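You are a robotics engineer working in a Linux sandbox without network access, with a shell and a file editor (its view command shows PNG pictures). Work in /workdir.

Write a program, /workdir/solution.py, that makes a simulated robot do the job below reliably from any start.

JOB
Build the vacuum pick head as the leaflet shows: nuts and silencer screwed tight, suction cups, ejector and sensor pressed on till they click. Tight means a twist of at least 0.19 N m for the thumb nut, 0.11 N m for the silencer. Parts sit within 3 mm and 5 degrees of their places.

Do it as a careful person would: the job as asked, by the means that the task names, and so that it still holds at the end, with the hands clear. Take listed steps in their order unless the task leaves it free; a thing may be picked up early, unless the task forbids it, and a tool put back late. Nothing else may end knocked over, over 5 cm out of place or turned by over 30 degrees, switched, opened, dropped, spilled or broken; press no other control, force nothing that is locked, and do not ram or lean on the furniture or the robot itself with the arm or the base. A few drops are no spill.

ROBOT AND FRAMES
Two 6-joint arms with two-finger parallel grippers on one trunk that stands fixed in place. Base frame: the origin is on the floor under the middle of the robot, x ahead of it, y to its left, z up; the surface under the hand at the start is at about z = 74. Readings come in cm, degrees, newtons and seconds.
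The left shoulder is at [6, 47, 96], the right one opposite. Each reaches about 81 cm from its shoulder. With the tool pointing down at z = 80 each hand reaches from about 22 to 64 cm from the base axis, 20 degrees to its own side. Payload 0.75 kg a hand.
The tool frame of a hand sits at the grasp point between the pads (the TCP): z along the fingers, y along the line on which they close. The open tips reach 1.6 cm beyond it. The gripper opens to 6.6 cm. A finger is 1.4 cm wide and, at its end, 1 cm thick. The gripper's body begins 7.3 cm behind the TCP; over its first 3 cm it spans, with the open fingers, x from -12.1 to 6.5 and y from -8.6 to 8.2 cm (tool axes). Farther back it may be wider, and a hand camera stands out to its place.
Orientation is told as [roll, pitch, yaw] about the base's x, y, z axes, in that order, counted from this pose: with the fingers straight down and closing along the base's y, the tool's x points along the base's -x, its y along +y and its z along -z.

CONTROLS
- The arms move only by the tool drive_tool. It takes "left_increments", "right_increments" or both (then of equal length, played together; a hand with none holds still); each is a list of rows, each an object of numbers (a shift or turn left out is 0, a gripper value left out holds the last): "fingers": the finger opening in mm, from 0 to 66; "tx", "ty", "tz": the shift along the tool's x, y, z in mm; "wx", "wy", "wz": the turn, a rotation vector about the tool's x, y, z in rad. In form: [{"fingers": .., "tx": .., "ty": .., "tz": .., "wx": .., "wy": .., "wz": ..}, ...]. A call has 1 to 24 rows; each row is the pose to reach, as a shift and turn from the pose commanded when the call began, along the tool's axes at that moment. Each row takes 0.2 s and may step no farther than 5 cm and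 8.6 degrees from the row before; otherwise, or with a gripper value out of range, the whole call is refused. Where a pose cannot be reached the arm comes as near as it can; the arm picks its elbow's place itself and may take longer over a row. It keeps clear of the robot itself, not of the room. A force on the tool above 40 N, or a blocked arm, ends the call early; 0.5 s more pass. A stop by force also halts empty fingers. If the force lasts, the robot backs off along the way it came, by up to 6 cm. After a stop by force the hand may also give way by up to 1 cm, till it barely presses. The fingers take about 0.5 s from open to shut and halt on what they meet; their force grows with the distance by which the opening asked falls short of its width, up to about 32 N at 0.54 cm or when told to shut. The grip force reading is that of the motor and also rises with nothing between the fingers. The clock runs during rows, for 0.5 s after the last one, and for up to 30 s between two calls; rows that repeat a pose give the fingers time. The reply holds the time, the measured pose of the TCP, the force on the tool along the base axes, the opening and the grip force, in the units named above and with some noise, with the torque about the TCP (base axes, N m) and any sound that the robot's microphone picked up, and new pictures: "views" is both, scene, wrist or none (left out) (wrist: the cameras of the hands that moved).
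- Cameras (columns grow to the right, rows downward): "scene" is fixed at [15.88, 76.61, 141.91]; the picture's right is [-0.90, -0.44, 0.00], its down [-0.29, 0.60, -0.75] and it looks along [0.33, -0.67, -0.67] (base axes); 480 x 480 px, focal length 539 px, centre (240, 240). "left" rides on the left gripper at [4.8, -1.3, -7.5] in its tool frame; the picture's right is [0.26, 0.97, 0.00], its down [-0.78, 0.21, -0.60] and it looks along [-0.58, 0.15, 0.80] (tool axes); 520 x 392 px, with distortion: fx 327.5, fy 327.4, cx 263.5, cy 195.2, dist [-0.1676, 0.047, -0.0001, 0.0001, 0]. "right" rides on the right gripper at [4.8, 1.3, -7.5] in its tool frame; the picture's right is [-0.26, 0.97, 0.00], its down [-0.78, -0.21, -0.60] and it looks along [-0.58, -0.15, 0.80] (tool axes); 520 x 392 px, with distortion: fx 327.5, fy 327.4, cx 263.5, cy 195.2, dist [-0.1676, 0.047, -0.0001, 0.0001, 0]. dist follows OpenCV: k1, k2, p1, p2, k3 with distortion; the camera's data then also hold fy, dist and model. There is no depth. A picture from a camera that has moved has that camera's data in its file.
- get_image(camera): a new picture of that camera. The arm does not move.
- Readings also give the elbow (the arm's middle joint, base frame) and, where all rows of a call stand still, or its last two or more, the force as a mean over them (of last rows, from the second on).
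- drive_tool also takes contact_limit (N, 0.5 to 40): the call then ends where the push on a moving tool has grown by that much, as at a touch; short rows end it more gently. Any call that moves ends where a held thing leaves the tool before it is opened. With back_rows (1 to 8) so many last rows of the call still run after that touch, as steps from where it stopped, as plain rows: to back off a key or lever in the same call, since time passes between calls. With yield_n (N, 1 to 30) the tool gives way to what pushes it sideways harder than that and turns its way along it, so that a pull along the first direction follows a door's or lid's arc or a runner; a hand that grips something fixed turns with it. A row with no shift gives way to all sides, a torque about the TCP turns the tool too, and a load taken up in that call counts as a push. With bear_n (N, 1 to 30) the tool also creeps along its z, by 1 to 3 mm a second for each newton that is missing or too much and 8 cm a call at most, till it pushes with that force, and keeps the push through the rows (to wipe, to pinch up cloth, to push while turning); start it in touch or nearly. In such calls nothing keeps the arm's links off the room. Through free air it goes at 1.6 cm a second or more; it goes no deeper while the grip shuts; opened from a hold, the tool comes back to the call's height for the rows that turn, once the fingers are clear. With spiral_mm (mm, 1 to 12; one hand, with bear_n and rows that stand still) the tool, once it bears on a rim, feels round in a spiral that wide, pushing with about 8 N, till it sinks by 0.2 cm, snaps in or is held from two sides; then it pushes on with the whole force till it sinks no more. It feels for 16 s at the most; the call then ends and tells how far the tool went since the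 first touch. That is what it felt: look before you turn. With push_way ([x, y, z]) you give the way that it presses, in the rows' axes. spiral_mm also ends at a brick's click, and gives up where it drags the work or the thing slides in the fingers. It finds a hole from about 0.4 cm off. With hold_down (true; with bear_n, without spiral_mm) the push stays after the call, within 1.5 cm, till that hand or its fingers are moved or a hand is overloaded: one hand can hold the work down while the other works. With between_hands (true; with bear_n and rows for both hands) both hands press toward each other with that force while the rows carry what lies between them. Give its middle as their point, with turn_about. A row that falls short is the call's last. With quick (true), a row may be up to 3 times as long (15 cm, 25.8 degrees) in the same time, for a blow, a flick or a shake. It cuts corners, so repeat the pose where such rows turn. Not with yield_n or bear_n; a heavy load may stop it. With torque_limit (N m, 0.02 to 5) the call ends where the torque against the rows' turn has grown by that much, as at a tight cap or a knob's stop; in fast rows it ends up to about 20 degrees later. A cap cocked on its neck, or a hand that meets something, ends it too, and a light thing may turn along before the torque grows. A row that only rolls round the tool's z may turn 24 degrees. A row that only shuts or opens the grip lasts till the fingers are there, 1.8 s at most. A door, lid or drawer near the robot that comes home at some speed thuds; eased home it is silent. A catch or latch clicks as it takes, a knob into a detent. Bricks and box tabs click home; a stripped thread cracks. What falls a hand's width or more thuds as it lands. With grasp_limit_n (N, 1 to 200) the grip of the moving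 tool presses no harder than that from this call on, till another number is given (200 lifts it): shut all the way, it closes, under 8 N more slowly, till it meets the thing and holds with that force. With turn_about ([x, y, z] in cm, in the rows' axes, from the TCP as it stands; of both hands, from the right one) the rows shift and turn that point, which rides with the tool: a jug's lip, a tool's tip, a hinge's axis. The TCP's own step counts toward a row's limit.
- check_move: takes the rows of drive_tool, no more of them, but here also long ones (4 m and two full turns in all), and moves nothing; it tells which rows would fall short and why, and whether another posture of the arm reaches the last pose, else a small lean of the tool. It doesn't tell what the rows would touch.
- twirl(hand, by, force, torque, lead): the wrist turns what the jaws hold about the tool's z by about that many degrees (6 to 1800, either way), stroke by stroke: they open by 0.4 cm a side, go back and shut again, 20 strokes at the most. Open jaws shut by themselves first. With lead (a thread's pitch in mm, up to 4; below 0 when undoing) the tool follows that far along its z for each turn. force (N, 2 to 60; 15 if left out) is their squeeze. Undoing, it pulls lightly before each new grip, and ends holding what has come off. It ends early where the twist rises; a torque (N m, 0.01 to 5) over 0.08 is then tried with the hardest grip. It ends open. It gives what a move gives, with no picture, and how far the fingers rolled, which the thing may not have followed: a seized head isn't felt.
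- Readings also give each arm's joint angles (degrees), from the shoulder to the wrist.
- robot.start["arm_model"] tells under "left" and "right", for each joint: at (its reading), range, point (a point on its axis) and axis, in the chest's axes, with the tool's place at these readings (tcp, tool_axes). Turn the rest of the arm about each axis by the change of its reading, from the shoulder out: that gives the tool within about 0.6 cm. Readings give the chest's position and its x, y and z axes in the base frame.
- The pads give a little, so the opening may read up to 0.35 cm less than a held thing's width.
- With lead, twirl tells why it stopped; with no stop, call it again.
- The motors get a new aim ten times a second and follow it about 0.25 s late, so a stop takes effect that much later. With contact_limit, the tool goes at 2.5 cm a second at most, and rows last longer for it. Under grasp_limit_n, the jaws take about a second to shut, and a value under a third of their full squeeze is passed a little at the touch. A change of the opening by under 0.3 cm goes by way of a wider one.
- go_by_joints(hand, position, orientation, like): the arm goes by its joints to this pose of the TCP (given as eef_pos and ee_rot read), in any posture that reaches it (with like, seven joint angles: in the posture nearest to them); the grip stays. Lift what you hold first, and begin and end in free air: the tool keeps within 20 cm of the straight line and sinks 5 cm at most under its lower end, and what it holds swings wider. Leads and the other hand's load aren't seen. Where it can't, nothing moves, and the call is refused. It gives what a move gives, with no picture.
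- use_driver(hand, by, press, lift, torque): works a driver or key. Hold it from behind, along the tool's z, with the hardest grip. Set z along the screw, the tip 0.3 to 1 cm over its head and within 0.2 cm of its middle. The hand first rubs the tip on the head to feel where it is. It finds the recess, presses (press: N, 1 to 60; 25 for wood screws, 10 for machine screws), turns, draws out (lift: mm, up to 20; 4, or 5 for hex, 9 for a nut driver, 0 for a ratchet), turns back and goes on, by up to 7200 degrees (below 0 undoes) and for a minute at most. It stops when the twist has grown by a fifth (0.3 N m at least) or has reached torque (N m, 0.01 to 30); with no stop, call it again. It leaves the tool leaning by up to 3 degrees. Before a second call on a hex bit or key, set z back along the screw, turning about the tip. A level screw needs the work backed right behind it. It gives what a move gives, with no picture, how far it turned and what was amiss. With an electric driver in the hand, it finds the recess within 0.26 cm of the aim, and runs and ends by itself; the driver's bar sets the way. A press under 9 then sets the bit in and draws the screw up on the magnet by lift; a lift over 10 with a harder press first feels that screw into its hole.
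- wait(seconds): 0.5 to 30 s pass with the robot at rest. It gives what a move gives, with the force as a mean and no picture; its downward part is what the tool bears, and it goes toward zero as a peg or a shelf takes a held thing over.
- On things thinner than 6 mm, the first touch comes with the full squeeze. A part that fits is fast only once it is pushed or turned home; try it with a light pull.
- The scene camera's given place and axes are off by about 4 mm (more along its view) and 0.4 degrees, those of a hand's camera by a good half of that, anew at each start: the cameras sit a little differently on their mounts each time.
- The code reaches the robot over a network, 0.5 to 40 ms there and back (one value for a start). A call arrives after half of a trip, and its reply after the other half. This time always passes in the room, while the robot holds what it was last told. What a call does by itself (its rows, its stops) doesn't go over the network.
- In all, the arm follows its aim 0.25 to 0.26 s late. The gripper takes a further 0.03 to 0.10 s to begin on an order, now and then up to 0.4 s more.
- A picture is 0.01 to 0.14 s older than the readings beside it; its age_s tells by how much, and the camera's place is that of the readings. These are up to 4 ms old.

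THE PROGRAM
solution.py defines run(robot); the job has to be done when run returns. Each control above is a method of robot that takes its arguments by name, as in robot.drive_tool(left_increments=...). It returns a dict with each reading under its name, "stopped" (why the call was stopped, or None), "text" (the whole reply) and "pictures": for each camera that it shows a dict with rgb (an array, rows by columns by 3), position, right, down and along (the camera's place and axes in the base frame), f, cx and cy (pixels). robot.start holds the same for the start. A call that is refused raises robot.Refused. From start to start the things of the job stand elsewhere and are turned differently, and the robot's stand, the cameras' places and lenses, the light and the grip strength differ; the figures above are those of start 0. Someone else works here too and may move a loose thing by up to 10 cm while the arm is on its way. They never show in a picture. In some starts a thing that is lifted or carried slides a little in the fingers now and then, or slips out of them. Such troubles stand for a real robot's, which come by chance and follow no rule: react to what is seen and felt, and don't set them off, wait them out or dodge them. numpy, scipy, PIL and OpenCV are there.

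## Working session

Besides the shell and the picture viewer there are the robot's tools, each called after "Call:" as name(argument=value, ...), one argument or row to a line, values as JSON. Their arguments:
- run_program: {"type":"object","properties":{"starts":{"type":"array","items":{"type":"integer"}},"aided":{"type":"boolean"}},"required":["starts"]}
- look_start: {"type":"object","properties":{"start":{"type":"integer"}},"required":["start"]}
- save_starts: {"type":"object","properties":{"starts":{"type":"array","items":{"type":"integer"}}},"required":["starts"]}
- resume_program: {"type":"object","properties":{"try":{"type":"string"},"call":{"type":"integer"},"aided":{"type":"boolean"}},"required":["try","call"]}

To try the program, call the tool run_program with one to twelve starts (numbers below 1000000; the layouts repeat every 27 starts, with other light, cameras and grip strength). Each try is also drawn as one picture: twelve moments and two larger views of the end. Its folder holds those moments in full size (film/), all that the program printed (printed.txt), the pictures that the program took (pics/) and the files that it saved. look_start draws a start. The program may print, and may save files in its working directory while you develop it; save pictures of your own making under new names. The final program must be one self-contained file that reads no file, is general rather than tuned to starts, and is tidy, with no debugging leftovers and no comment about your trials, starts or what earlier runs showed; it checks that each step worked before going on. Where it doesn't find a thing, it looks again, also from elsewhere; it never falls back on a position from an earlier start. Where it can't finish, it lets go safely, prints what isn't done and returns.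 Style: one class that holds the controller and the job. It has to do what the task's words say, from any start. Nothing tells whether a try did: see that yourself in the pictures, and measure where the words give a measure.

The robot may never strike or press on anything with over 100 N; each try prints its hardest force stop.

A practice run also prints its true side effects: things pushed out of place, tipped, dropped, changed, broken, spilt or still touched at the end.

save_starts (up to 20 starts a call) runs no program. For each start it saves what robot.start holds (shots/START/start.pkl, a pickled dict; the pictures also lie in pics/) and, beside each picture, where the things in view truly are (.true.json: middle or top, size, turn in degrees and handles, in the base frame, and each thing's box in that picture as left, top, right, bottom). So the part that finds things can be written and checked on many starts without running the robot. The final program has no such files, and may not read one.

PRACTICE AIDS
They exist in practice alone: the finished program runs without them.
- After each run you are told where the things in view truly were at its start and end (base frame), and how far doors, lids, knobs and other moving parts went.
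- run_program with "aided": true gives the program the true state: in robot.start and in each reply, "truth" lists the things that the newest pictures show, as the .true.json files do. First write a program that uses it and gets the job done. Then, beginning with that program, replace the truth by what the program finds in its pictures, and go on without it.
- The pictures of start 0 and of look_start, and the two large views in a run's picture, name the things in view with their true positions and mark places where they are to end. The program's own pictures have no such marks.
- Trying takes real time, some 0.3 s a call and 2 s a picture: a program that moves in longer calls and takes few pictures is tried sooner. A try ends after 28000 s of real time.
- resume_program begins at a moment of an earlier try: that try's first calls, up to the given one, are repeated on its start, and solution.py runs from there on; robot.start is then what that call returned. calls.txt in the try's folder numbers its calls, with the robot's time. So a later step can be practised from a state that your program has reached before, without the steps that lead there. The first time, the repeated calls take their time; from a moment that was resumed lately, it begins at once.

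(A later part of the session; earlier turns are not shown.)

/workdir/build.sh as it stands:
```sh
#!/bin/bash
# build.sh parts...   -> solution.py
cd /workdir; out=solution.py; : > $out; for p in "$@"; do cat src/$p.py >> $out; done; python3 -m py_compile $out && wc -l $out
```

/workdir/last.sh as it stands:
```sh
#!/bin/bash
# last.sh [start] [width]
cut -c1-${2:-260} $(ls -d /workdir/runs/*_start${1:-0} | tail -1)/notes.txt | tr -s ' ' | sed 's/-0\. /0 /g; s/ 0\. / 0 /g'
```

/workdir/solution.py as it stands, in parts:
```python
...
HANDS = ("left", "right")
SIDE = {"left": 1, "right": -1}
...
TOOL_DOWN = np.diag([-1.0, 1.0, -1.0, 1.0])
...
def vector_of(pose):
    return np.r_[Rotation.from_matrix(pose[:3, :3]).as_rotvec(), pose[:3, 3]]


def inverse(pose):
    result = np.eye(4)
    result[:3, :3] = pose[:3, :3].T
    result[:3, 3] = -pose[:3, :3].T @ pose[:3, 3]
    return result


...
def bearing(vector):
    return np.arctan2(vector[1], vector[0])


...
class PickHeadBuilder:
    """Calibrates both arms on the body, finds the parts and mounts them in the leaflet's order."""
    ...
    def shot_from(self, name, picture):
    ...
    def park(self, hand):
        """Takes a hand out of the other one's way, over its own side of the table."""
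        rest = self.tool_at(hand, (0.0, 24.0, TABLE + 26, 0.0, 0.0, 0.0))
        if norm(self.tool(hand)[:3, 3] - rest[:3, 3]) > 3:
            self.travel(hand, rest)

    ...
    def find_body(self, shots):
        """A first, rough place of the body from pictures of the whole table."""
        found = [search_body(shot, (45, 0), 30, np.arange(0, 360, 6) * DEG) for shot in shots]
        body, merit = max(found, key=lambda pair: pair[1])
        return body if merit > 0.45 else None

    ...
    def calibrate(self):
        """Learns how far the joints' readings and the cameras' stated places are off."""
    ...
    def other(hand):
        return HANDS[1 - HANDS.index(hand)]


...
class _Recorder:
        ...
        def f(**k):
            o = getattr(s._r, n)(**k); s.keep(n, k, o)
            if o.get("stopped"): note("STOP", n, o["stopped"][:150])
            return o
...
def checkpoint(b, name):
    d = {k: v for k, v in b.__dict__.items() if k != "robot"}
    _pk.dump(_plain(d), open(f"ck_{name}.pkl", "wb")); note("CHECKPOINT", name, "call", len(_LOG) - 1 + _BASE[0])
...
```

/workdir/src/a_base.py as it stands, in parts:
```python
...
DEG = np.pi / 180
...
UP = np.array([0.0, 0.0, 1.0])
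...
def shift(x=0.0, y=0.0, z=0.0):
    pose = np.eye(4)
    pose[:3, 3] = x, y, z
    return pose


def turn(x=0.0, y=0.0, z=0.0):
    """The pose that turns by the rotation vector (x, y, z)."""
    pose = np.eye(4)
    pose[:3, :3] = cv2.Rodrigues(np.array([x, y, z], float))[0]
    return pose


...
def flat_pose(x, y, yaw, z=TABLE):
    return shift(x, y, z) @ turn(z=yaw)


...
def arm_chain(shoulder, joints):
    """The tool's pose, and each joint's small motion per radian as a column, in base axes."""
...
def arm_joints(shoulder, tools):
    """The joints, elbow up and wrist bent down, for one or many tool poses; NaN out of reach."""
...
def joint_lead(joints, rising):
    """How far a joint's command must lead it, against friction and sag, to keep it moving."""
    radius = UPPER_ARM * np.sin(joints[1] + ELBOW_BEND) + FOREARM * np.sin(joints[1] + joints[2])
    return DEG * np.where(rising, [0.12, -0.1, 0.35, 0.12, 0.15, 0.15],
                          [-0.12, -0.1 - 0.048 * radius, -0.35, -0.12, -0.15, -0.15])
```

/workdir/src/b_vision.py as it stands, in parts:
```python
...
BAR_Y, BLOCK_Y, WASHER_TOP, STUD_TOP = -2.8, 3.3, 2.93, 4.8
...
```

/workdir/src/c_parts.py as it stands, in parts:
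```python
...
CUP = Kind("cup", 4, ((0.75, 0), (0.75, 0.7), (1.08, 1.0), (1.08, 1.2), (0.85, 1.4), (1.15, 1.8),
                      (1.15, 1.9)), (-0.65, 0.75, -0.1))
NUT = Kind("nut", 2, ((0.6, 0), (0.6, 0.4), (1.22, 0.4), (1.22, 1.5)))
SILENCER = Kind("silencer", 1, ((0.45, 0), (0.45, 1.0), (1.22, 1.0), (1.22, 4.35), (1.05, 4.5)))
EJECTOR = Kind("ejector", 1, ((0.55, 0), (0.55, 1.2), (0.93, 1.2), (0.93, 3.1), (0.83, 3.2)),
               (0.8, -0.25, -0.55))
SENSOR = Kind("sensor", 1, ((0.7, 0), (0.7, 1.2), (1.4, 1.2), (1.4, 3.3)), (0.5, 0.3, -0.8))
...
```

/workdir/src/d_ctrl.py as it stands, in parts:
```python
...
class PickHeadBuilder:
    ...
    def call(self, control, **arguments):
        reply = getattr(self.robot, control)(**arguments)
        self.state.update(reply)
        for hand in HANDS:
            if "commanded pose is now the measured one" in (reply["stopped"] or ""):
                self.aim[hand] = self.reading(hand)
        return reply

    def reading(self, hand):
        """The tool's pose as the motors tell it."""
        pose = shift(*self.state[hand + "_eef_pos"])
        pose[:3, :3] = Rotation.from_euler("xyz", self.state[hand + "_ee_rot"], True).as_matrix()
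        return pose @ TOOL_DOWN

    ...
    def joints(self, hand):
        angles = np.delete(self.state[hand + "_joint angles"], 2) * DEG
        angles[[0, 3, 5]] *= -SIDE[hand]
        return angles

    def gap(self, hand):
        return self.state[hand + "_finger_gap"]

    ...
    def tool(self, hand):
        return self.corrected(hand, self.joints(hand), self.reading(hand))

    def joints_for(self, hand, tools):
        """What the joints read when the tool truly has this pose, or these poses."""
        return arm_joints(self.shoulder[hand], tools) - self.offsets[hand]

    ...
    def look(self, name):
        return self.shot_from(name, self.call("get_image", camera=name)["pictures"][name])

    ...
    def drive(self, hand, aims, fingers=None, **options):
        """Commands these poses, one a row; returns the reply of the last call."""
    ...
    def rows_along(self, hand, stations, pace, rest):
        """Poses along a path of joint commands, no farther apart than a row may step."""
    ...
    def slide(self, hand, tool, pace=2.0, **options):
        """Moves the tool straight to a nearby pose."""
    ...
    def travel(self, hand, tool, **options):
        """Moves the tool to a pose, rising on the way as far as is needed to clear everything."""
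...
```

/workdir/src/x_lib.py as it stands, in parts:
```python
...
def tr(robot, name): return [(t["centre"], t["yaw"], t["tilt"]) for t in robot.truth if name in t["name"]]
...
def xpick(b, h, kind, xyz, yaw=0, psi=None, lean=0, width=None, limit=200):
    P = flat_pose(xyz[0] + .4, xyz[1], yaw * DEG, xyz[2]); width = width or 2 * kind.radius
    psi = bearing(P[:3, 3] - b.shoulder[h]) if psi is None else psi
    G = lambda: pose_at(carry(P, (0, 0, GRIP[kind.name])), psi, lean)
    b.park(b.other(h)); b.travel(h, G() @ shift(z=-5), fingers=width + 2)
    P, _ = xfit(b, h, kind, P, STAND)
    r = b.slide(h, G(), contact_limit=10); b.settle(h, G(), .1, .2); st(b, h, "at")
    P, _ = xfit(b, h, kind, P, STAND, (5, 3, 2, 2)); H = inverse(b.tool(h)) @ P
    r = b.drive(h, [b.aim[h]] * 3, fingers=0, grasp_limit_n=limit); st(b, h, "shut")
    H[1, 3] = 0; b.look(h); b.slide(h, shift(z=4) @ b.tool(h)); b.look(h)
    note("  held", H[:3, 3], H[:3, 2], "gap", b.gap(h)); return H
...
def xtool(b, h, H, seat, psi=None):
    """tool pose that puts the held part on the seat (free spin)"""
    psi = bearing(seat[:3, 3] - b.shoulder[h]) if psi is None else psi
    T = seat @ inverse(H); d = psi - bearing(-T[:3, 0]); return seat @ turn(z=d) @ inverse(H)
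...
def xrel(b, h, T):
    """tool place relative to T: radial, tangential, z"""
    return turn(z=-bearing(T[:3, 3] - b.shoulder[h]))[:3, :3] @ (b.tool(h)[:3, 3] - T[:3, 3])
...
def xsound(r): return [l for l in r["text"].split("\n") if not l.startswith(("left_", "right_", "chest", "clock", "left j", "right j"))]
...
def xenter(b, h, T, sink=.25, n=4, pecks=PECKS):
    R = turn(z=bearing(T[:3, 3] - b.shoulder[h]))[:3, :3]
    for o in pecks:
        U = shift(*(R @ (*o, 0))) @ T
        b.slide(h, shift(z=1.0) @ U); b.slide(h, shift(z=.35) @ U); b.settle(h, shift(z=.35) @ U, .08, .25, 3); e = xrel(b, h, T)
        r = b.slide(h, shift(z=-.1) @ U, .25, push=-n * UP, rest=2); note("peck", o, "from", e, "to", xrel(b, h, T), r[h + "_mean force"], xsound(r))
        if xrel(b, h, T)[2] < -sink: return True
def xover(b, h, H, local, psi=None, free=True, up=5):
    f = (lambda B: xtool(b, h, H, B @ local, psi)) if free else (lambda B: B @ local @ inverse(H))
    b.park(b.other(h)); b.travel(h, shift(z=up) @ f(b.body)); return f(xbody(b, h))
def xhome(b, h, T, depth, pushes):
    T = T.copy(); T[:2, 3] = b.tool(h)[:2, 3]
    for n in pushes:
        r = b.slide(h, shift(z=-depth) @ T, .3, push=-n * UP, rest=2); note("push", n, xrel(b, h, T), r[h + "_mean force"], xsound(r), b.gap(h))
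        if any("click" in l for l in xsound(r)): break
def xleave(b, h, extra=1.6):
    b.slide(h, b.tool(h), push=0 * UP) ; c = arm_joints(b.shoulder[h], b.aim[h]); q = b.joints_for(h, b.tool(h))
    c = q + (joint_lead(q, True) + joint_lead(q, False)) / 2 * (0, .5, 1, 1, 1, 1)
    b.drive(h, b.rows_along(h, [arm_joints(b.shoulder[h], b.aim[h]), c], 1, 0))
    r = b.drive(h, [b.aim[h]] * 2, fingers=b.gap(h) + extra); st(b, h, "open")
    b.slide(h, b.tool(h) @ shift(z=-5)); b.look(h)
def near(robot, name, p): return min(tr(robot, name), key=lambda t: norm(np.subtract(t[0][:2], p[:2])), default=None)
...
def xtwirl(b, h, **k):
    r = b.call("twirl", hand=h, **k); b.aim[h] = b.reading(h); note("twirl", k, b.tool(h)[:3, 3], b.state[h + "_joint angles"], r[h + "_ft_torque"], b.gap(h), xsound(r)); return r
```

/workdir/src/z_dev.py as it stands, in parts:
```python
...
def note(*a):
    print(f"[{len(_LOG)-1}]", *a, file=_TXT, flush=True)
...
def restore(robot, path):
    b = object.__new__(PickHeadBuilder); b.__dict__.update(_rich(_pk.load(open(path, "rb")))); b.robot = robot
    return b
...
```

```bash
cd /workdir && ./last.sh 0 400
```

```text
[2] fit nut d [ 0.12 -0.18 -14.59] [0.02 0 0.02] 32 0.3
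[5] at [ 29.52 -34.87 76.05] F [-2.2, -2.5, 1.3] T [0.08, -0.17, 0.0] gap 4.43 0.1
[6] fit nut d [-0.05 -0.24 5.27] [0. 0.01 0.04] 28 0.27
[7] shut [ 29.52 -34.85 76.06] F [-1.1, -0.6, 1.3] T [0.04, -0.05, -0.05] gap 2.45 33.0
[10] held [-0.03 0 1.99] [ 0.02 0 -1. ] gap 2.45
[12] body d [-0.05 -0.02 0.05] [-0.03 0.05 0 ] 89 0.67
[15] peck (0, 0) from [ 0 -0.01 0.28] to [-0.05 0.01 -0.39] [4.97, 3.58, 8.07] []
[16] True ([43.0, -9.9, 79.0], 167.0, 0) [43.44 -9.85 80.79] [43.11 2.87 74. ]
[17] push 3 [0 0 -0.39] [5.34, 5.95, 11.42] [] 2.45
[18] push 6 [0 0 -0.39] [3.57, 4.1, 11.48] [] 2.45
[19] ([43.0, -9.9, 79.0], 167.0, 0)
[19] CHECKPOINT nut call 19
[20] twirl {'by': 270, 'force': 15, 'torque': 0.22, 'lead': 1.0} [43.69 -9.83 79.93] [43.9, 47.8, 0.0, 65.6, 1.8, 70.5, 86.7] [-0.15, 0.14, 0.01] 6.56 ['fingers rolled: 270.0', 'strokes: 4']
[21] ([43.2, -9.8, 79.0], -117.0, 0) [([42.7, 2.9, 76.4], 79.0, 0)]
[22] twirl {'by': 270, 'force': 15, 'torque': 0.22, 'lead': 1.0} [43.57 -9.77 80.04] [44.1, 47.8, 0.0, 65.3, 1.7, 71.0, 4.7] [-0.08, 0.09, 0.01] 6.61 ['fingers rolled: 270.0', 'strokes: 3']
[23] ([43.2, -9.8, 78.9], -27.0, 0) [([42.8, 2.9, 76.4], 79.0, 0)]
[24] twirl {'by': 270, 'force': 15, 'torque': 0.22, 'lead': 1.0} [43.59 -9.75 80.03] [44.0, 47.9, 0.0, 65.2, 2.0, 71.0, 94.0] [-0.12, 0.14, 0.05] 3.77 ['fingers rolled: 270.0', 'strokes: 3']
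[25] ([43.2, -9.8, 78.8], 56.0, 0) [([42.7, 2.9, 76.4], 79.0, 0)]
[26] twirl {'by': 270, 'force': 15, 'torque': 0.22, 'lead': 1.0} [43.52 -9.87 79.95] [44.0, 47.8, 0.0, 65.6, 1.8, 70.7, 145.0] [-0.05, 0.04, 0.02] 5.78 ['fingers rolled: 270.0', 'strokes: 3']
[27] ([43.1, -9.8, 78.7], 146.0, 0) [([42.7, 2.9, 76.4], 79.0, 0)]
[28] twirl {'by': 270, 'force': 15, 'torque': 0.22, 'lead': 1.0} [43.43 -9.82 79.61] [44.1, 48.2, 0.0, 65.5, 1.9, 70.7, 143.8] [-0.08, 0.07, 0.0] 5.78 ['fingers rolled: 270.0', 'strokes: 4']
[29] ([43.0, -9.8, 78.7], -120.0, 0) [([42.7, 2.9, 76.4], 79.0, 0)]
[30] twirl {'by': 270, 'force': 15, 'torque': 0.22, 'lead': 1.0} [43.44 -9.82 79.61] [44.2, 48.1, 0.0, 65.7, 1.7, 70.5, 53.2] [-0.07, 0.04, 0.04] 5.87 ['fingers rolled: 270.0', 'strokes: 3']
[31] ([43.0, -9.8, 78.6], -26.0, 0) [([42.6, 2.9, 76.4], 79.0, 0)]
[31] real 403 s, cpu 1 s
```

```bash
cd /workdir && cat >> src/x_lib.py <<'EOF'
def xroll(b, h, to, fingers=None, pre=0, step=23.5, **k):
    """roll joint 6 to the angle (deg)"""
    q6 = arm_joints(b.shoulder[h], b.aim[h])[5] / DEG; s = np.sign(np.dot(arm_chain(b.shoulder[h], b.joints(h))[1][:3, 5], b.reading(h)[:3, 2]))
    n = max(1, int(np.ceil(abs(to - q6) / step))); ang = np.r_[np.zeros(pre), np.linspace(0, s * (to - q6), n + 1)[1:]] * DEG
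    rows = [{"wz": float(a), **({"fingers": 10 * fingers} if fingers is not None else {})} for a in np.r_[ang, ang[-1]]]
    b.aim[h] = b.aim[h] @ turn(z=ang[-1]); r = b.call("drive_tool", **{h + "_increments": rows}, **k)
    if r["stopped"]: c = arm_joints(b.shoulder[h], b.aim[h]); c[5] = b.joints(h)[5]; b.aim[h] = arm_chain(b.shoulder[h], c)[0]
    note("roll", s, to, b.joints(h)[5] / DEG, b.tool(h)[:3, 3], r[h + "_ft_torque"], b.gap(h), r[h + "_finger_force"], r["clock"], xsound(r)); return r
def xneutral(b, h):
    q = b.joints_for(h, b.tool(h)); c = q + (joint_lead(q, True) + joint_lead(q, False)) / 2 * (0, .6, 1, 1, 1, 1)
    b.drive(h, b.rows_along(h, [arm_joints(b.shoulder[h], b.aim[h]), c], 1, 0))
EOF
cat > src/x_job.py <<'EOF'
def run(robot):
    b = restore(robot, "/workdir/runs/015_start0/ck_strip.pkl"); h = "right"
    H = xpick(b, h, NUT, (29.1, -34.9, 74))
    T = xover(b, h, H, shift(-12.4, BAR_Y, 4.8), up=4)
    ok = xenter(b, h, T, sink=.2, n=3); b.look(h); note(ok, near(robot, "nut", T[:3, 3]), T[:3, 3], b.body[:3, 3])
    if not ok: return
    xroll(b, h, 150, grasp_limit_n=8); xneutral(b, h)
    for i in range(9):
        xroll(b, h, -150, fingers=3.3, pre=2); b.drive(h, [b.aim[h]] * 1, fingers=0)
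        r = xroll(b, h, 150, torque_limit=.1); b.look(h); note(near(robot, "nut", T[:3, 3]), tr(robot, "body"))
        if r["stopped"] and i > 4: break
    xroll(b, h, -60, fingers=3.3, pre=2)
    for t in (.25, .35, .5, .7):
        r = xtwirl(b, h, by=120, force=15, torque=t, lead=1.0); b.look(h); note(near(robot, "nut", T[:3, 3]), tr(robot, "body"))
        if b.gap(h) < 1 or "crack" in r["text"]: break
EOF
./build.sh a_base b_vision c_parts d_ctrl x_lib x_job z_dev
```

```text
1064 solution.py
```

Call:
resume_program(
  try="runs/015_start0",
  call=196,
  aided=true,
)

```text
start 0: the program ran to its end; ended at 445 s after 61 calls; force stops 0; side effects: none; picture: runs/018_start0/film.png
truly, at the start (base frame, cm): pick head body middle [42.7, 2.8, 76.4], turned 79.0 degrees; brass stem middle [36.3, 45.8, 76.6], turned 57.0 degrees; brass stem middle [26.5, 30.7, 76.6], turned -69.0 degrees; brass stem middle [56.9, 16.7, 76.6], turned -136.0 degrees; brass stem middle [29.0, -0.1, 76.6], turned -88.0 degrees; retaining strip middle [52.6, -34.7, 75.6], turned -99.0 degrees; thumb nut middle [49.7, -18.2, 74.7], turned -1.0 degrees; thumb nut middle [29.1, -34.9, 74.7], turned 150.0 degrees; silencer middle [70.4, -22.2, 76.2], turned -45.0 degrees; ejector cartridge middle [55.1, -5.9, 75.6], turned -42.0 degrees; vacuum sensor middle [30.4, -14.1, 75.6], turned 101.0 degrees; suction cup middle [61.2, 12.4, 74.9], turned 105.0 degrees; suction cup middle [26.7, 22.1, 74.9], turned 22.0 degrees; suction cup middle [30.6, 12.4, 74.9], turned 92.0 degrees; suction cup middle [36.3, 32.4, 74.9], turned 152.0 degrees; fitting stand middle [40.5, -27.0, 75.0], turned -90.0 degrees
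truly, at the end (base frame, cm): pick head body middle [42.7, 2.8, 76.4], turned 79.0 degrees; brass stem middle [51.6, -17.4, 74.8], turned 1.0 degrees; retaining strip middle [45.5, 2.2, 77.3], turned -101.0 degrees; thumb nut middle [49.6, -18.3, 74.7], turned -1.0 degrees; thumb nut middle [43.2, -9.9, 78.4], turned 140.0 degrees; silencer middle [70.4, -22.2, 76.2], turned -45.0 degrees; suction cup middle [26.7, 22.1, 74.9], turned 22.0 degrees; suction cup middle [30.6, 12.4, 74.9], turned 92.0 degrees; suction cup middle [36.3, 32.4, 74.9], turned 152.0 degrees; fitting stand middle [40.5, -27.0, 75.0], turned -90.0 degrees; strip rest middle [52.6, -34.7, 74.6], turned -99.0 degrees; stem stand middle [45.5, 32.0, 74.9], turned -90.0 degrees; pick head leaflet middle [77.9, 11.1, 87.3], turned -96.0 degrees
```

```bash
cd /workdir && ./last.sh 0 330 | tail -n +7 | grep -v "^\[[0-9]*\] STOP"
```

```text
[13] peck (0, 0) from [0.05 0.05 0.45] to [-0.1 0.01 -0.43] [-0.03, 0.25, 4.14] []
[14] True ([43.0, -9.9, 79.0], 166.0, 0) [43.48 -9.85 80.8 ] [43.11 2.87 74. ]
[15] roll 1.0 150 149.5 [43.4 -9.9 80.31] [0.07, 0.0, 0.07] 2.48 10.3 277.4 []
[17] roll 1.0 -150 -149.6 [43.49 -9.87 80.34] [0.15, -0.13, -0.04] 3.29 0.1 282.1 []
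[19] roll 1.0 150 149.5 [43.38 -9.84 80.32] [0.05, -0.05, 0.03] 2.4 8.0 286.9 []
[20] ([43.0, -9.9, 78.9], 72.0, 0) [([42.6, 2.8, 76.4], 79.0, 0)]
[21] roll 1.0 -150 -149.7 [43.46 -9.77 80.4 ] [-0.07, 0.08, -0.03] 3.31 0.1 291.3 []
[23] roll 1.0 150 149.6 [43.43 -9.77 80.3 ] [-0.05, 0.12, 0.04] 2.41 6.4 296.1 []
[24] ([43.0, -9.9, 78.8], 144.0, 0) [([42.6, 2.8, 76.4], 79.0, 0)]
[25] roll 1.0 -150 -149.7 [43.55 -9.8 80.35] [-0.13, 0.18, -0.04] 3.3 0.0 300.1 []
[27] roll 1.0 150 149.5 [43.38 -9.74 80.23] [-0.06, 0.11, 0.06] 2.43 6.1 304.9 []
[28] ([42.9, -9.9, 78.8], -144.0, 0) [([42.6, 2.8, 76.4], 79.0, 0)]
[29] roll 1.0 -150 -149.8 [43.44 -9.79 80.3 ] [0.08, -0.03, -0.05] 3.29 0.1 309.7 []
[31] roll 1.0 150 149.5 [43.38 -9.77 80.23] [-0.1, 0.08, 0.12] 2.42 6.7 316.3 []
[32] ([43.0, -9.9, 78.7], -72.0, 0) [([42.6, 2.8, 76.4], 79.0, 0)]
[33] roll 1.0 -150 -149.7 [43.52 -9.72 80.39] [-0.12, 0.13, -0.02] 3.33 0.1 320.3 []
[35] roll 1.0 150 149.8 [43.6 -9.65 80.33] [0.15, -0.29, 0.06] 2.41 5.9 325.3 []
[36] ([43.1, -9.9, 78.6], 0.0, 0) [([42.7, 2.8, 76.4], 79.0, 0)]
[37] roll 1.0 -150 -149.9 [43.5 -9.76 80.29] [0.14, -0.18, 0.0] 3.3 0.0 329.3 []
[39] roll 1.0 150 149.8 [43.51 -9.84 80.28] [-0.07, 0.13, 0.07] 2.42 6.6 334.2 []
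[40] ([43.1, -9.9, 78.5], 72.0, 0) [([42.7, 2.8, 76.4], 79.0, 0)]
[41] roll 1.0 -150 -149.5 [43.53 -9.79 80.29] [-0.14, 0.18, -0.05] 3.3 0.0 338.1 []
[43] roll 1.0 150 149.7 [43.45 -9.93 80.17] [0.1, -0.07, 0.08] 2.52 8.4 343.7 []
[44] ([43.1, -9.9, 78.4], 162.0, 0) [([42.7, 2.8, 76.4], 79.0, 0)]
[45] roll 1.0 -150 -149.8 [43.54 -9.86 80.26] [0.17, -0.12, 0.01] 3.3 0.1 347.9 []
[47] roll 1.0 150 149.6 [43.48 -9.86 80.23] [0.0, 0.05, 0.11] 2.5 8.3 354.1 []
[48] ([43.1, -9.9, 78.4], 157.0, 0) [([42.7, 2.8, 76.4], 79.0, 0)]
[49] roll 1.0 -150 -149.5 [43.5 -9.85 80.19] [-0.19, 0.11, 0.0] 3.27 0.2 357.9 []
[51] roll 1.0 150 149.2 [43.48 -9.87 80.18] [-0.07, 0.07, 0.11] 2.51 7.4 365.3 []
[52] ([43.1, -9.9, 78.4], 155.0, 0) [([42.7, 2.8, 76.4], 79.0, 0)]
[53] roll 1.0 -60 -59.7 [43.54 -9.85 80.33] [-0.03, 0.08, -0.02] 3.28 0.0 368.5 []
[54] twirl {'by': 120, 'force': 15, 'torque': 0.25, 'lead': 1.0} [43.53 -9.87 80.25] [44.0, 45.9, 0.0, 68.6, 1.9, 67.5, 59.8] [-0.09, 0.14, 0.03] 3.9 ['fingers rolled: 120.0', 'strokes: 2']
[55] ([43.1, -9.9, 78.4], 151.0, 0) [([42.7, 2.8, 76.4], 79.0, 0)]
[56] twirl {'by': 120, 'force': 15, 'torque': 0.35, 'lead': 1.0} [43.48 -9.83 80.21] [44.1, 45.9, 0.0, 68.7, 1.8, 67.4, 58.5] [-0.03, 0.01, 0.06] 3.87 ['fingers rolled: 120.0', 'strokes: 3']
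[57] ([43.1, -9.9, 78.4], 148.0, 0) [([42.7, 2.8, 76.4], 79.0, 0)]
[58] twirl {'by': 120, 'force': 15, 'torque': 0.5, 'lead': 1.0} [43.69 -9.85 80.27] [43.9, 45.9, 0.0, 68.4, 2.0, 67.4, 57.4] [-0.08, 0.1, 0.03] 5.88 ['fingers rolled: 120.0', 'strokes: 3']
[59] ([43.1, -9.9, 78.4], 147.0, 0) [([42.7, 2.8, 76.4], 79.0, 0)]
[60] twirl {'by': 120, 'force': 15, 'torque': 0.7, 'lead': 1.0} [43.61 -9.85 80.24] [43.9, 46.0, 0.0, 68.3, 1.9, 67.6, 86.1] [-0.14, 0.09, 0.01] 3.87 ['fingers rolled: 90.0', 'strokes: 4', 'stopped: it turns too hard, or the strokes slip, at about 0.41 N m']
[61] ([43.2, -9.9, 78.4], 140.0, 0) [([42.7, 2.8, 76.4], 79.0, 0)]
[61] real 344 s, cpu 1 s
```

```bash
cd /workdir && cat >> src/x_lib.py <<'EOF'
def xplace(b, h, H, xy, yaw=None):
    S = flat_pose(*xy, 0); T = xtool(b, h, H, S); b.travel(h, shift(z=3) @ T); b.slide(h, shift(z=.4) @ T); b.slide(h, shift(z=-.05) @ T, .3, push=-1 * UP); note("placed", xrel(b, h, T)); xleave(b, h)
def xtighten(b, h, goals, step=3, most=25):
    b.drive(h, [b.aim[h]] * 2, fingers=0, grasp_limit_n=200)
    for i in range(most):
        r = xroll(b, h, arm_joints(b.shoulder[h], b.aim[h])[5] / DEG + step)
        if r[h + "_ft_torque"][2] > goals or "crack" in r["text"]: break
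EOF
cat > src/x_job.py <<'EOF'
def run(robot):
    b = restore(robot, "/workdir/runs/015_start0/ck_strip.pkl"); h = "right"; P = (4, 8, 12, 16, 20, 25, 30)
    H = xpick(b, h, EJECTOR, (55.1, -5.9, 74), lean=18 * DEG)
    T = xover(b, h, H, shift(-5.5, BLOCK_Y, 2.45)); ok = xenter(b, h, T); b.look(h); note(ok, near(robot, "ejector", T[:3, 3]))
    if ok: xhome(b, h, T, 1.2, P)
    xleave(b, h); note(near(robot, "ejector", T[:3, 3]))
    H = xpick(b, h, SILENCER, (70.4, -22.2, 74), lean=35 * DEG); xplace(b, h, H, (31, -3)); p = near(robot, "silencer", (31, -3)); note(p); h = "left"
    H = xpick(b, h, SILENCER, (*p[0][:2], 74))
    T = xover(b, h, H, shift(0, BLOCK_Y, 2.45)); ok = xenter(b, h, T, .2); b.look(h); note(ok, near(robot, "silencer", T[:3, 3]))
    if ok:
        xhome(b, h, T, .6, (3,)); xroll(b, h, 150, grasp_limit_n=8); xneutral(b, h)
        for i in range(9):
            xroll(b, h, -150, fingers=3.3, pre=2); b.drive(h, [b.aim[h]] * 1, fingers=0, grasp_limit_n=10)
            r = xroll(b, h, 150, torque_limit=.06); b.look(h); note(near(robot, "silencer", T[:3, 3]))
            if r["stopped"] and i > 1: break
        xroll(b, h, -30, fingers=3.3, pre=2); xtighten(b, h, .5, 3, 14)
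    xleave(b, h); note(near(robot, "silencer", T[:3, 3]))
    H = xpick(b, h, CUP, (36.3, 32.4, 74))
    T = xover(b, h, H, shift(7.5, BAR_Y, 6.6), up=3); ok = xenter(b, h, T, .15); b.look(h); note(ok, near(robot, "cup", T[:3, 3]))
    if ok: xhome(b, h, T, .8, P)
    xleave(b, h); note(near(robot, "cup", T[:3, 3]), near(robot, "brass", T[:3, 3])); h = "right"
    H = xpick(b, h, SENSOR, (30.4, -14.1, 74), 101, 101 * DEG, width=2.2)
    T = xover(b, h, H, shift(5.5, BLOCK_Y, 2.45), free=False)
EOF
python3 - <<'EOF'
s=open('/workdir/src/x_job.py').read()
s=s.replace('''    H = xpick(b, h, SENSOR, (30.4, -14.1, 74), 101, 101 * DEG, width=2.2)
    T = xover(b, h, H, shift(5.5, BLOCK_Y, 2.45), free=False)
''','''    H = xpick(b, h, SENSOR, (30.4, -14.1, 74), 101, 90 * DEG + 11 * DEG, 28 * DEG, width=2.2)
    T = xover(b, h, H, shift(5.5, BLOCK_Y, 2.45), free=False); ok = xenter(b, h, T); b.look(h); note(ok, near(robot, "sensor", T[:3, 3]))
    if ok: xhome(b, h, T, 1.2, P)
    xleave(b, h); note(near(robot, "sensor", T[:3, 3]))
''')
open('/workdir/src/x_job.py','w').write(s)
EOF
./build.sh a_base b_vision c_parts d_ctrl x_lib x_job z_dev
```

```text
1081 solution.py
```

Call:
resume_program(
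  try="runs/015_start0",
  call=196,
  aided=true,
)

```text
start 0: the program ran to its end; ended at 283 s after 24 calls; force stops 1, the hardest at 54 N; side effects: ph body is still touched; ph ejector is still touched; picture: runs/019_start0/film.png
truly, at the start (base frame, cm): pick head body middle [42.7, 2.8, 76.4], turned 79.0 degrees; brass stem middle [36.3, 45.8, 76.6], turned 57.0 degrees; brass stem middle [26.5, 30.7, 76.6], turned -69.0 degrees; brass stem middle [56.9, 16.7, 76.6], turned -136.0 degrees; brass stem middle [29.0, -0.1, 76.6], turned -88.0 degrees; retaining strip middle [52.6, -34.7, 75.6], turned -99.0 degrees; thumb nut middle [49.7, -18.2, 74.7], turned -1.0 degrees; thumb nut middle [29.1, -34.9, 74.7], turned 150.0 degrees; silencer middle [70.4, -22.2, 76.2], turned -45.0 degrees; ejector cartridge middle [55.1, -5.9, 75.6], turned -42.0 degrees; vacuum sensor middle [30.4, -14.1, 75.6], turned 101.0 degrees; suction cup middle [61.2, 12.4, 74.9], turned 105.0 degrees; suction cup middle [26.7, 22.1, 74.9], turned 22.0 degrees; suction cup middle [30.6, 12.4, 74.9], turned 92.0 degrees; suction cup middle [36.3, 32.4, 74.9], turned 152.0 degrees; fitting stand middle [40.5, -27.0, 75.0], turned -90.0 degrees
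truly, at the end (base frame, cm): pick head body middle [42.7, 2.8, 76.4], turned 79.0 degrees; brass stem middle [46.9, 9.6, 78.0], turned 17.0 degrees; brass stem middle [46.0, 4.7, 78.0], turned -79.0 degrees; retaining strip middle [45.4, 2.1, 77.3], turned -101.0 degrees; thumb nut middle [29.1, -34.9, 74.7], turned 150.0 degrees; silencer middle [70.4, -22.2, 76.2], turned -45.0 degrees; ejector cartridge middle [38.4, -2.0, 76.7], turned -28.0 degrees; suction cup middle [61.2, 12.4, 74.9], turned 105.0 degrees; suction cup middle [26.7, 22.1, 74.9], turned 22.0 degrees; suction cup middle [30.6, 12.4, 74.9], turned 92.0 degrees; suction cup middle [36.3, 32.4, 74.9], turned 152.0 degrees; stem stand middle [45.5, 32.0, 74.9], turned -90.0 degrees; strip rest middle [52.6, -34.7, 74.6], turned -99.0 degrees; pick head leaflet middle [77.9, 11.1, 87.3], turned -96.0 degrees
  try: _run(_Recorder(robot))
         ~~~~^^^^^^^^^^^^^^^^^^
  File "solution.py", line 1007, in run
    if ok: xhome(b, h, T, 1.2, P)
           ~~~~~^^^^^^^^^^^^^^^^^
  File "solution.py", line 971, in xhome
    r = b.slide(h, shift(z=-depth) @ T, .3, push=-n * UP, rest=2); note("push", n, xrel(b, h, T), r[h + "_mean force"], xsound(r), b.gap(h))
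                                                                                                  ~^^^^^^^^^^^^^^^^^^^
KeyError: 'right_mean force'
```

```bash
cd /workdir && ./last.sh 0 200 | grep -v "^\[[0-9]*\] \(at\|open\|roll 1.0 -150\)"
```

```text
[2] fit ejector d [ 0.1 -0.03 5.86] [-0.11 0.07 0.03] 27 0.35
[3] STOP drive_tool stopped in row 1 (right hand): the force on the tool changed by as much as was asked; the commanded pose now lies on the row's line, as far along as t
[8] fit ejector d [ 0.17 -0.02 -4.73] [-0.04 -0.01 0.09] 38 0.42
[9] shut [55.4 -5.76 77.18] F [-4.1, -4.2, 1.6] T [0.04, -0.11, -0.01] gap 1.76 31.9
[12] held [0.99 0 2.92] [-0.31 0 -0.95] gap 1.76
[14] body d [-0.18 0.01 0.12] [ 0 -0.01 0 ] 106 0.45
[17] peck (0, 0) from [0.05 0.02 0.52] to [-0.11 0.03 -0.33] [1.32, 2.32, 5.21] []
[18] True ([38.4, -1.9, 77.6], -28.0, 1)
[19] push 4 [ 0 0.01 -0.85] [-0.14, -0.39, 10.63] [] 1.76
[20] push 8 [ 0 0.04 -0.96] [1.47, 2.43, 14.23] [] 1.76
[21] push 12 [-0.09 -0.03 -1.22] [10.03, 15.28, 10.95] ['heard: snap'] 1.76
[22] push 16 [-0.06 -0.02 -1.25] [2.15, 2.78, 14.72] [] 1.76
[23] push 20 [-0.05 -0.04 -1.26] [4.8, 4.65, 36.25] [] 1.76
[24] STOP drive_tool stopped in row 4 (right hand): the force on the tool passed its limit at 54 N (the readings are from after the stop); the commanded pose is now the me
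[24] Traceback (most recent call last):
 File "solution.py", line 1078, in run
 try: _run(_Recorder(robot))
 ~~~~^^^^^^^^^^^^^^^^^^
 File "solution.py", line 1007, in run
 if ok: xhome(b, h, T, 1.2, P)
 ~~~~~^^^^^^^^^^^^^^^^^
 File "solution.py", line 971, in xhome
 r = b.slide(h, shift(z=-depth) @ T, .3, push=-n * UP, rest=2); note("push", n, xrel(b, h, T), r[h + "_mean force"], xsound(r), b.gap(h))
 ~^^^^^^^^^^^^^^^^^^^
KeyError: 'right_mean force'

[24] real 38 s, cpu 1 s
```

```bash
cd /workdir && python3 - <<'EOF'
s=open('src/x_lib.py').read()
s=s.replace('if any("click" in l for l in xsound(r)): break','if "heard" in r["text"] or r["stopped"]: break').replace('r[h + "_mean force"]','r.get(h + "_mean force")').replace("G(), contact_limit=10)","G())")
open('src/x_lib.py','w').write(s)
s=open('src/x_job.py').read().split('\n')
s=s[:2]+s[6:]
open('src/x_job.py','w').write('\n'.join(s).replace("P = (4, 8, 12, 16, 20, 25, 30)","P = (3, 6, 9, 12, 15, 18)"))
EOF
head -5 src/x_job.py; ./build.sh a_base b_vision c_parts d_ctrl x_lib x_job z_dev
```

```text
def run(robot):
    b = restore(robot, "/workdir/runs/015_start0/ck_strip.pkl"); h = "right"; P = (3, 6, 9, 12, 15, 18)
    H = xpick(b, h, SILENCER, (70.4, -22.2, 74), lean=35 * DEG); xplace(b, h, H, (31, -3)); p = near(robot, "silencer", (31, -3)); note(p); h = "left"
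    H = xpick(b, h, SILENCER, (*p[0][:2], 74))
    T = xover(b, h, H, shift(0, BLOCK_Y, 2.45)); ok = xenter(b, h, T, .2); b.look(h); note(ok, near(robot, "silencer", T[:3, 3]))
1077 solution.py
```

Call:
resume_program(
  try="runs/015_start0",
  call=196,
  aided=true,
)

```text
start 0: the program ran to its end; ended at 424 s after 125 calls; force stops 0; side effects: none; picture: runs/020_start0/film.png
truly, at the start (base frame, cm): pick head body middle [42.7, 2.8, 76.4], turned 79.0 degrees; brass stem middle [36.3, 45.8, 76.6], turned 57.0 degrees; brass stem middle [26.5, 30.7, 76.6], turned -69.0 degrees; brass stem middle [56.9, 16.7, 76.6], turned -136.0 degrees; brass stem middle [29.0, -0.1, 76.6], turned -88.0 degrees; retaining strip middle [52.6, -34.7, 75.6], turned -99.0 degrees; thumb nut middle [49.7, -18.2, 74.7], turned -1.0 degrees; thumb nut middle [29.1, -34.9, 74.7], turned 150.0 degrees; silencer middle [70.4, -22.2, 76.2], turned -45.0 degrees; ejector cartridge middle [55.1, -5.9, 75.6], turned -42.0 degrees; vacuum sensor middle [30.4, -14.1, 75.6], turned 101.0 degrees; suction cup middle [61.2, 12.4, 74.9], turned 105.0 degrees; suction cup middle [26.7, 22.1, 74.9], turned 22.0 degrees; suction cup middle [30.6, 12.4, 74.9], turned 92.0 degrees; suction cup middle [36.3, 32.4, 74.9], turned 152.0 degrees; fitting stand middle [40.5, -27.0, 75.0], turned -90.0 degrees
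truly, at the end (base frame, cm): pick head body middle [42.6, 2.9, 76.4], turned 79.0 degrees; brass stem middle [46.9, 9.7, 78.0], turned 23.0 degrees; brass stem middle [45.8, 4.8, 78.0], turned -79.0 degrees; retaining strip middle [45.4, 2.4, 77.3], turned -102.0 degrees; silencer middle [39.4, 3.5, 78.0], turned 6.0 degrees; vacuum sensor middle [40.5, 8.9, 77.2], turned 78.0 degrees; suction cup middle [61.2, 12.4, 74.9], turned 105.0 degrees; suction cup middle [26.7, 22.1, 74.9], turned 22.0 degrees; suction cup middle [30.6, 12.4, 74.9], turned 92.0 degrees; suction cup middle [46.9, 9.7, 81.0], turned 132.0 degrees; stem stand middle [45.5, 32.0, 74.9], turned -90.0 degrees; pick head leaflet middle [77.9, 11.1, 87.3], turned -96.0 degrees
```

```bash
cd /workdir && ./last.sh 0 200 | grep -v "^\[[0-9]*\] \(at\|open\|roll 1.0 -150\)"
```

```text
[2] fit silencer d [-0.32 -0.2 -3.9 ] [ 0.37 0.05 -0.11] 112 0.82
[5] fit silencer d [ 0.27 -0.22 -2.19] [0.06 0.02 0.08] 78 0.58
[6] shut [ 71.21 -22.12 77.35] F [-4.1, -1.3, 2.2] T [0.02, -0.15, 0.03] gap 2.35 32.1
[9] held [1.96 0 2.77] [-0.57 0.01 -0.82] gap 2.35
[13] placed [ 0.12 -0.05 0.09]
[18] ([30.6, -3.2, 76.2], -5.0, 0)
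[21] fit silencer d [-0.19 0.03 2.73] [-0.03 0.07 -0.07] 113 0.81
[23] fit silencer d [0.33 0.04 2.47] [ 0.07 -0.05 -0.07] 20 0.14
[24] shut [30.98 -3.11 77.4 ] F [-0.5, 2.4, 6.0] T [0.05, 0.03, 0.05] gap 2.33 32.2
[27] held [-0.02 0 3.63] [0 0 -1.] gap 2.33
[29] body d [-0.18 0.05 0.01] [ 0.01 0.03 -0.01] 155 0.59
[32] peck (0, 0) from [-0.07 0 0.32] to [-0.09 0 -0.23] [-0.7, 1.93, 6.93] []
[33] True ([39.3, 3.6, 78.6], 6.0, 0)
[34] push 3 [ 0.14 0.02 -0.64] [3.33, -1.74, 5.07] [] 2.33
[35] roll 1.0 150 149.8 [39.82 3.57 79.36] [-0.01, 0.13, 0.07] 2.4 9.9 300.7 []
[39] roll 1.0 150 149.3 [39.89 3.55 79.39] [0.14, 0.26, 0.08] 2.37 8.9 312.2 []
[40] ([39.4, 3.5, 78.1], -84.0, 0)
[43] roll 1.0 150 149.3 [39.84 3.58 79.24] [-0.19, 0.03, 0.02] 2.4 8.4 323.6 []
[44] ([39.4, 3.5, 78.0], -23.0, 0)
[47] roll 1.0 150 149.4 [39.85 3.59 79.15] [0.1, 0.21, 0.06] 2.42 9.1 334.8 []
[48] ([39.4, 3.5, 78.0], 38.0, 0)
[51] STOP drive_tool stopped in row 3 (left hand): the torque grew by the amount asked; the commanded pose is now the measured one
[51] roll 1.0 150 -131.9 [39.79 3.62 79.18] [0.02, 0.06, -0.15] 2.43 8.9 341.6 ['stopped in row 3 (left hand): the torque grew by the amount asked; the commanded pose is now the measured one']
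[52] ([39.4, 3.5, 78.0], 17.0, 0)
[53] roll 1.0 -30 -31.2 [39.79 3.59 79.22] [-0.21, -0.08, 0.02] 3.3 0.1 343.7 []
[55] roll 1.0 -27.00000000000001 -29.200000000000003 [39.79 3.59 79.22] [-0.05, -0.08, 0.21] 2.34 31.6 345.7 []
[56] roll 1.0 -24.000000000000004 -26.2 [39.79 3.58 79.22] [-0.12, -0.06, 0.23] 2.34 32.1 346.7 []
[57] roll 1.0 -21.0 -23.3 [39.79 3.58 79.22] [-0.18, -0.01, 0.25] 2.34 32.4 347.6 []
[58] roll 1.0 -18.0 -20.0 [39.79 3.58 79.22] [-0.2, -0.05, 0.27] 2.34 32.0 348.5 []
[59] roll 1.0 -15.0 -18.1 [39.8 3.58 79.22] [-0.05, 0.02, 0.5] 2.35 32.0 349.4 []
[60] roll 1.0 -12.000000000000002 -14.999999999999998 [39.8 3.58 79.22] [0.1, 0.14, 0.44] 2.35 32.2 350.3 []
[61] roll 1.0 -9.000000000000004 -11.9 [39.8 3.58 79.22] [-0.04, -0.03, 0.4] 2.35 31.9 351.3 []
[62] roll 1.0 -6.000000000000002 -8.7 [39.8 3.57 79.22] [-0.01, 0.03, 0.33] 2.35 31.9 352.2 []
[63] roll 1.0 -3.0 -5.8 [39.82 3.55 79.22] [0.09, 0.18, 0.44] 2.34 32.2 353.1 []
[64] roll 1.0 2.220446049250313e-15 -2.9 [39.82 3.55 79.22] [0.15, -0.03, 0.44] 2.34 32.1 354.0 []
[65] roll 1.0 3.0000000000000044 -0.4 [39.82 3.56 79.22] [0.19, 0.13, 0.54] 2.34 31.8 354.9 []
[70] ([39.4, 3.5, 78.0], 6.0, 0)
[72] fit cup d [ 0.03 -0.12 -2.58] [ 0.09 0.08 -0.01] 3 0.04
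[79] fit cup d [ 0.15 -0.31 13.12] [-0.06 -0.01 0.07] 34 0.37
[80] shut [36.57 32.54 76.03] F [-4.3, 2.5, 2.2] T [-0.09, -0.15, 0.02] gap 2.13 31.5
[83] held [0.01 0 1.99] [ 0.01 0 -1. ] gap 2.13
[85] body d [ 0.03 -0.05 -0.15] [ 0.05 0.04 0 ] 158 0.7
[88] peck (0, 0) from [-0.04 -0.04 0.4 ] to [-0.14 0.1 -0.09] [-5.82, 3.9, 5.54] []
[91] peck (-0.17, 0) from [-0.19 0.01 0.39] to [-0.21 0 -0.54] [3.48, -3.06, 4.12] ['heard: snap']
[92] True ([46.8, 9.8, 81.0], 135.0, 0)
[93] push 3 [ 0.1 -0.01 -0.59] [-1.82, 1.94, 8.57] [] 2.13
[94] push 6 [ 0.1 -0.01 -0.6 ] [1.6, -0.31, 14.25] [] 2.13
[95] push 9 [ 0.19 0 -0.64] [4.22, -4.48, 24.53] [] 2.13
[96] push 12 [ 0.15 0.02 -0.69] [-0.06, -1.04, 27.43] [] 2.13
[97] push 15 [-0.08 0.04 -1.72] [6.67, -6.07, 32.89] [] 2.13
[98] push 18 [-0.83 -0.01 -1.64] [11.49, -9.88, 6.67] [] 2.13
[103] ([46.9, 9.7, 81.0], 132.0, 0) ([46.9, 9.7, 78.0], 23.0, 0)
[106] fit sensor d [-0.09 -0.47 0.27] [ 0.15 -0.02 -0.06] 115 0.83
[109] fit sensor d [ 0.61 -0.43 0.86] [0.02 0.05 0.08] 108 0.78
[110] shut [ 30.85 -13.98 77.11] F [-3.4, -3.7, 1.5] T [0.02, 0.06, -0.01] gap 2.06 31.8
[113] held [1.48 0 2.81] [-0.46 -0.01 -0.89] gap 2.06
[115] body d [-0.09 -0.08 -0.43] [0.09 0.09 0.01] 50 0.41
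[118] peck (0, 0) from [-0.01 0.03 0.39] to [ 0.06 0.09 -0.47] [-5.91, -6.9, 2.07] []
[119] True ([40.5, 8.9, 77.6], 78.0, 1)
[120] push 3 [ 0.04 0 -0.93] [-1.46, -3.9, 12.45] ['heard: snap'] 2.06
[125] ([40.5, 8.9, 77.2], 78.0, 0)
[125] real 275 s, cpu 3 s
```

```bash
cd /workdir
cat > src/x_surv.py <<'EOF'

    def init_job(self): pass
    def way_is_clear(self, hand, tools): return tools[:, 2, 3].min() > 84

def pose_at(p, psi, lean=0): return shift(*p) @ turn(z=psi) @ turn(y=-lean) @ TOOL_DOWN
def run(robot):
    b = PickHeadBuilder(robot)
    shots = [b.shot_from(n, p) for n, p in robot.start["pictures"].items()]
    for h in HANDS: b.park(h)
    b.body = b.find_body(shots); note("body", b.body[:2, 3], bearing(b.body[:3, 0]) / DEG, b.grey)
    ok = b.calibrate(); views, ff, mis, cov = b.dbg; del b.dbg
    note("ok", ok, "body", b.body[:2, 3], bearing(b.body[:3, 0]) / DEG, [(t["centre"], t["yaw"]) for t in robot.start["truth"] if "body" in t["name"]])
    note("mis", mis, [f.count for s, f, w in views])
    for i, h in enumerate(HANDS):
        v = vector_of(inverse(b.stated_mount[h]) @ b.mount[h]); note(h, len(ff[h]), b.offsets[h] / DEG, v[:3] / DEG, v[3:])
    for h in HANDS:
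        b.park(b.other(h)); s = SIDE[h]
        for x, y, z, yaw, tilt in ((22,48,104,0,-10),(22,28,104,0,-10),(22,8,104,0,-10),(40,6,99,-15,10),(48,20,99,0,10),(50,44,99,0,10)):
            b.travel(h, pose_at((x, s * y, z), s * yaw * DEG, tilt * DEG), fingers=6.6); b.look(h); note("SURVEY")
    checkpoint(b, "cal")
EOF
grep -n "tilt\|pose_at\|def run" -m5 runs/007_start0/solution.py 2>/dev/null | head; ls runs/007_start0; ./build.sh a_base b_vision c_parts d_ctrl x_surv z_dev
```

```text
584:    def settle(self, hand, tool, across=0.04, upright=0.1, tilt=0.7 * DEG, tries=8):
594:                    and norm(vector_of(inverse(now) @ tool)[:3]) < tilt):
792:def run(robot):
807:        for x, y, z, yaw, tilt in ((22,48,104,0,-10),(22,28,104,0,-10),(22,8,104,0,-10),(40,6,99,-15,10),(48,20,99,0,10),(50,44,99,0,10)):
808:            b.travel(h, shift(x, s*y, z) @ turn(z=s*yaw*DEG) @ turn(y=-tilt*DEG) @ TOOL_DOWN, fingers=6.6); b.look(h)
cal.pkl
calls.txt
film
film.png
log.pk
notes.txt
pics
printed.txt
solution.py
986 solution.py
```

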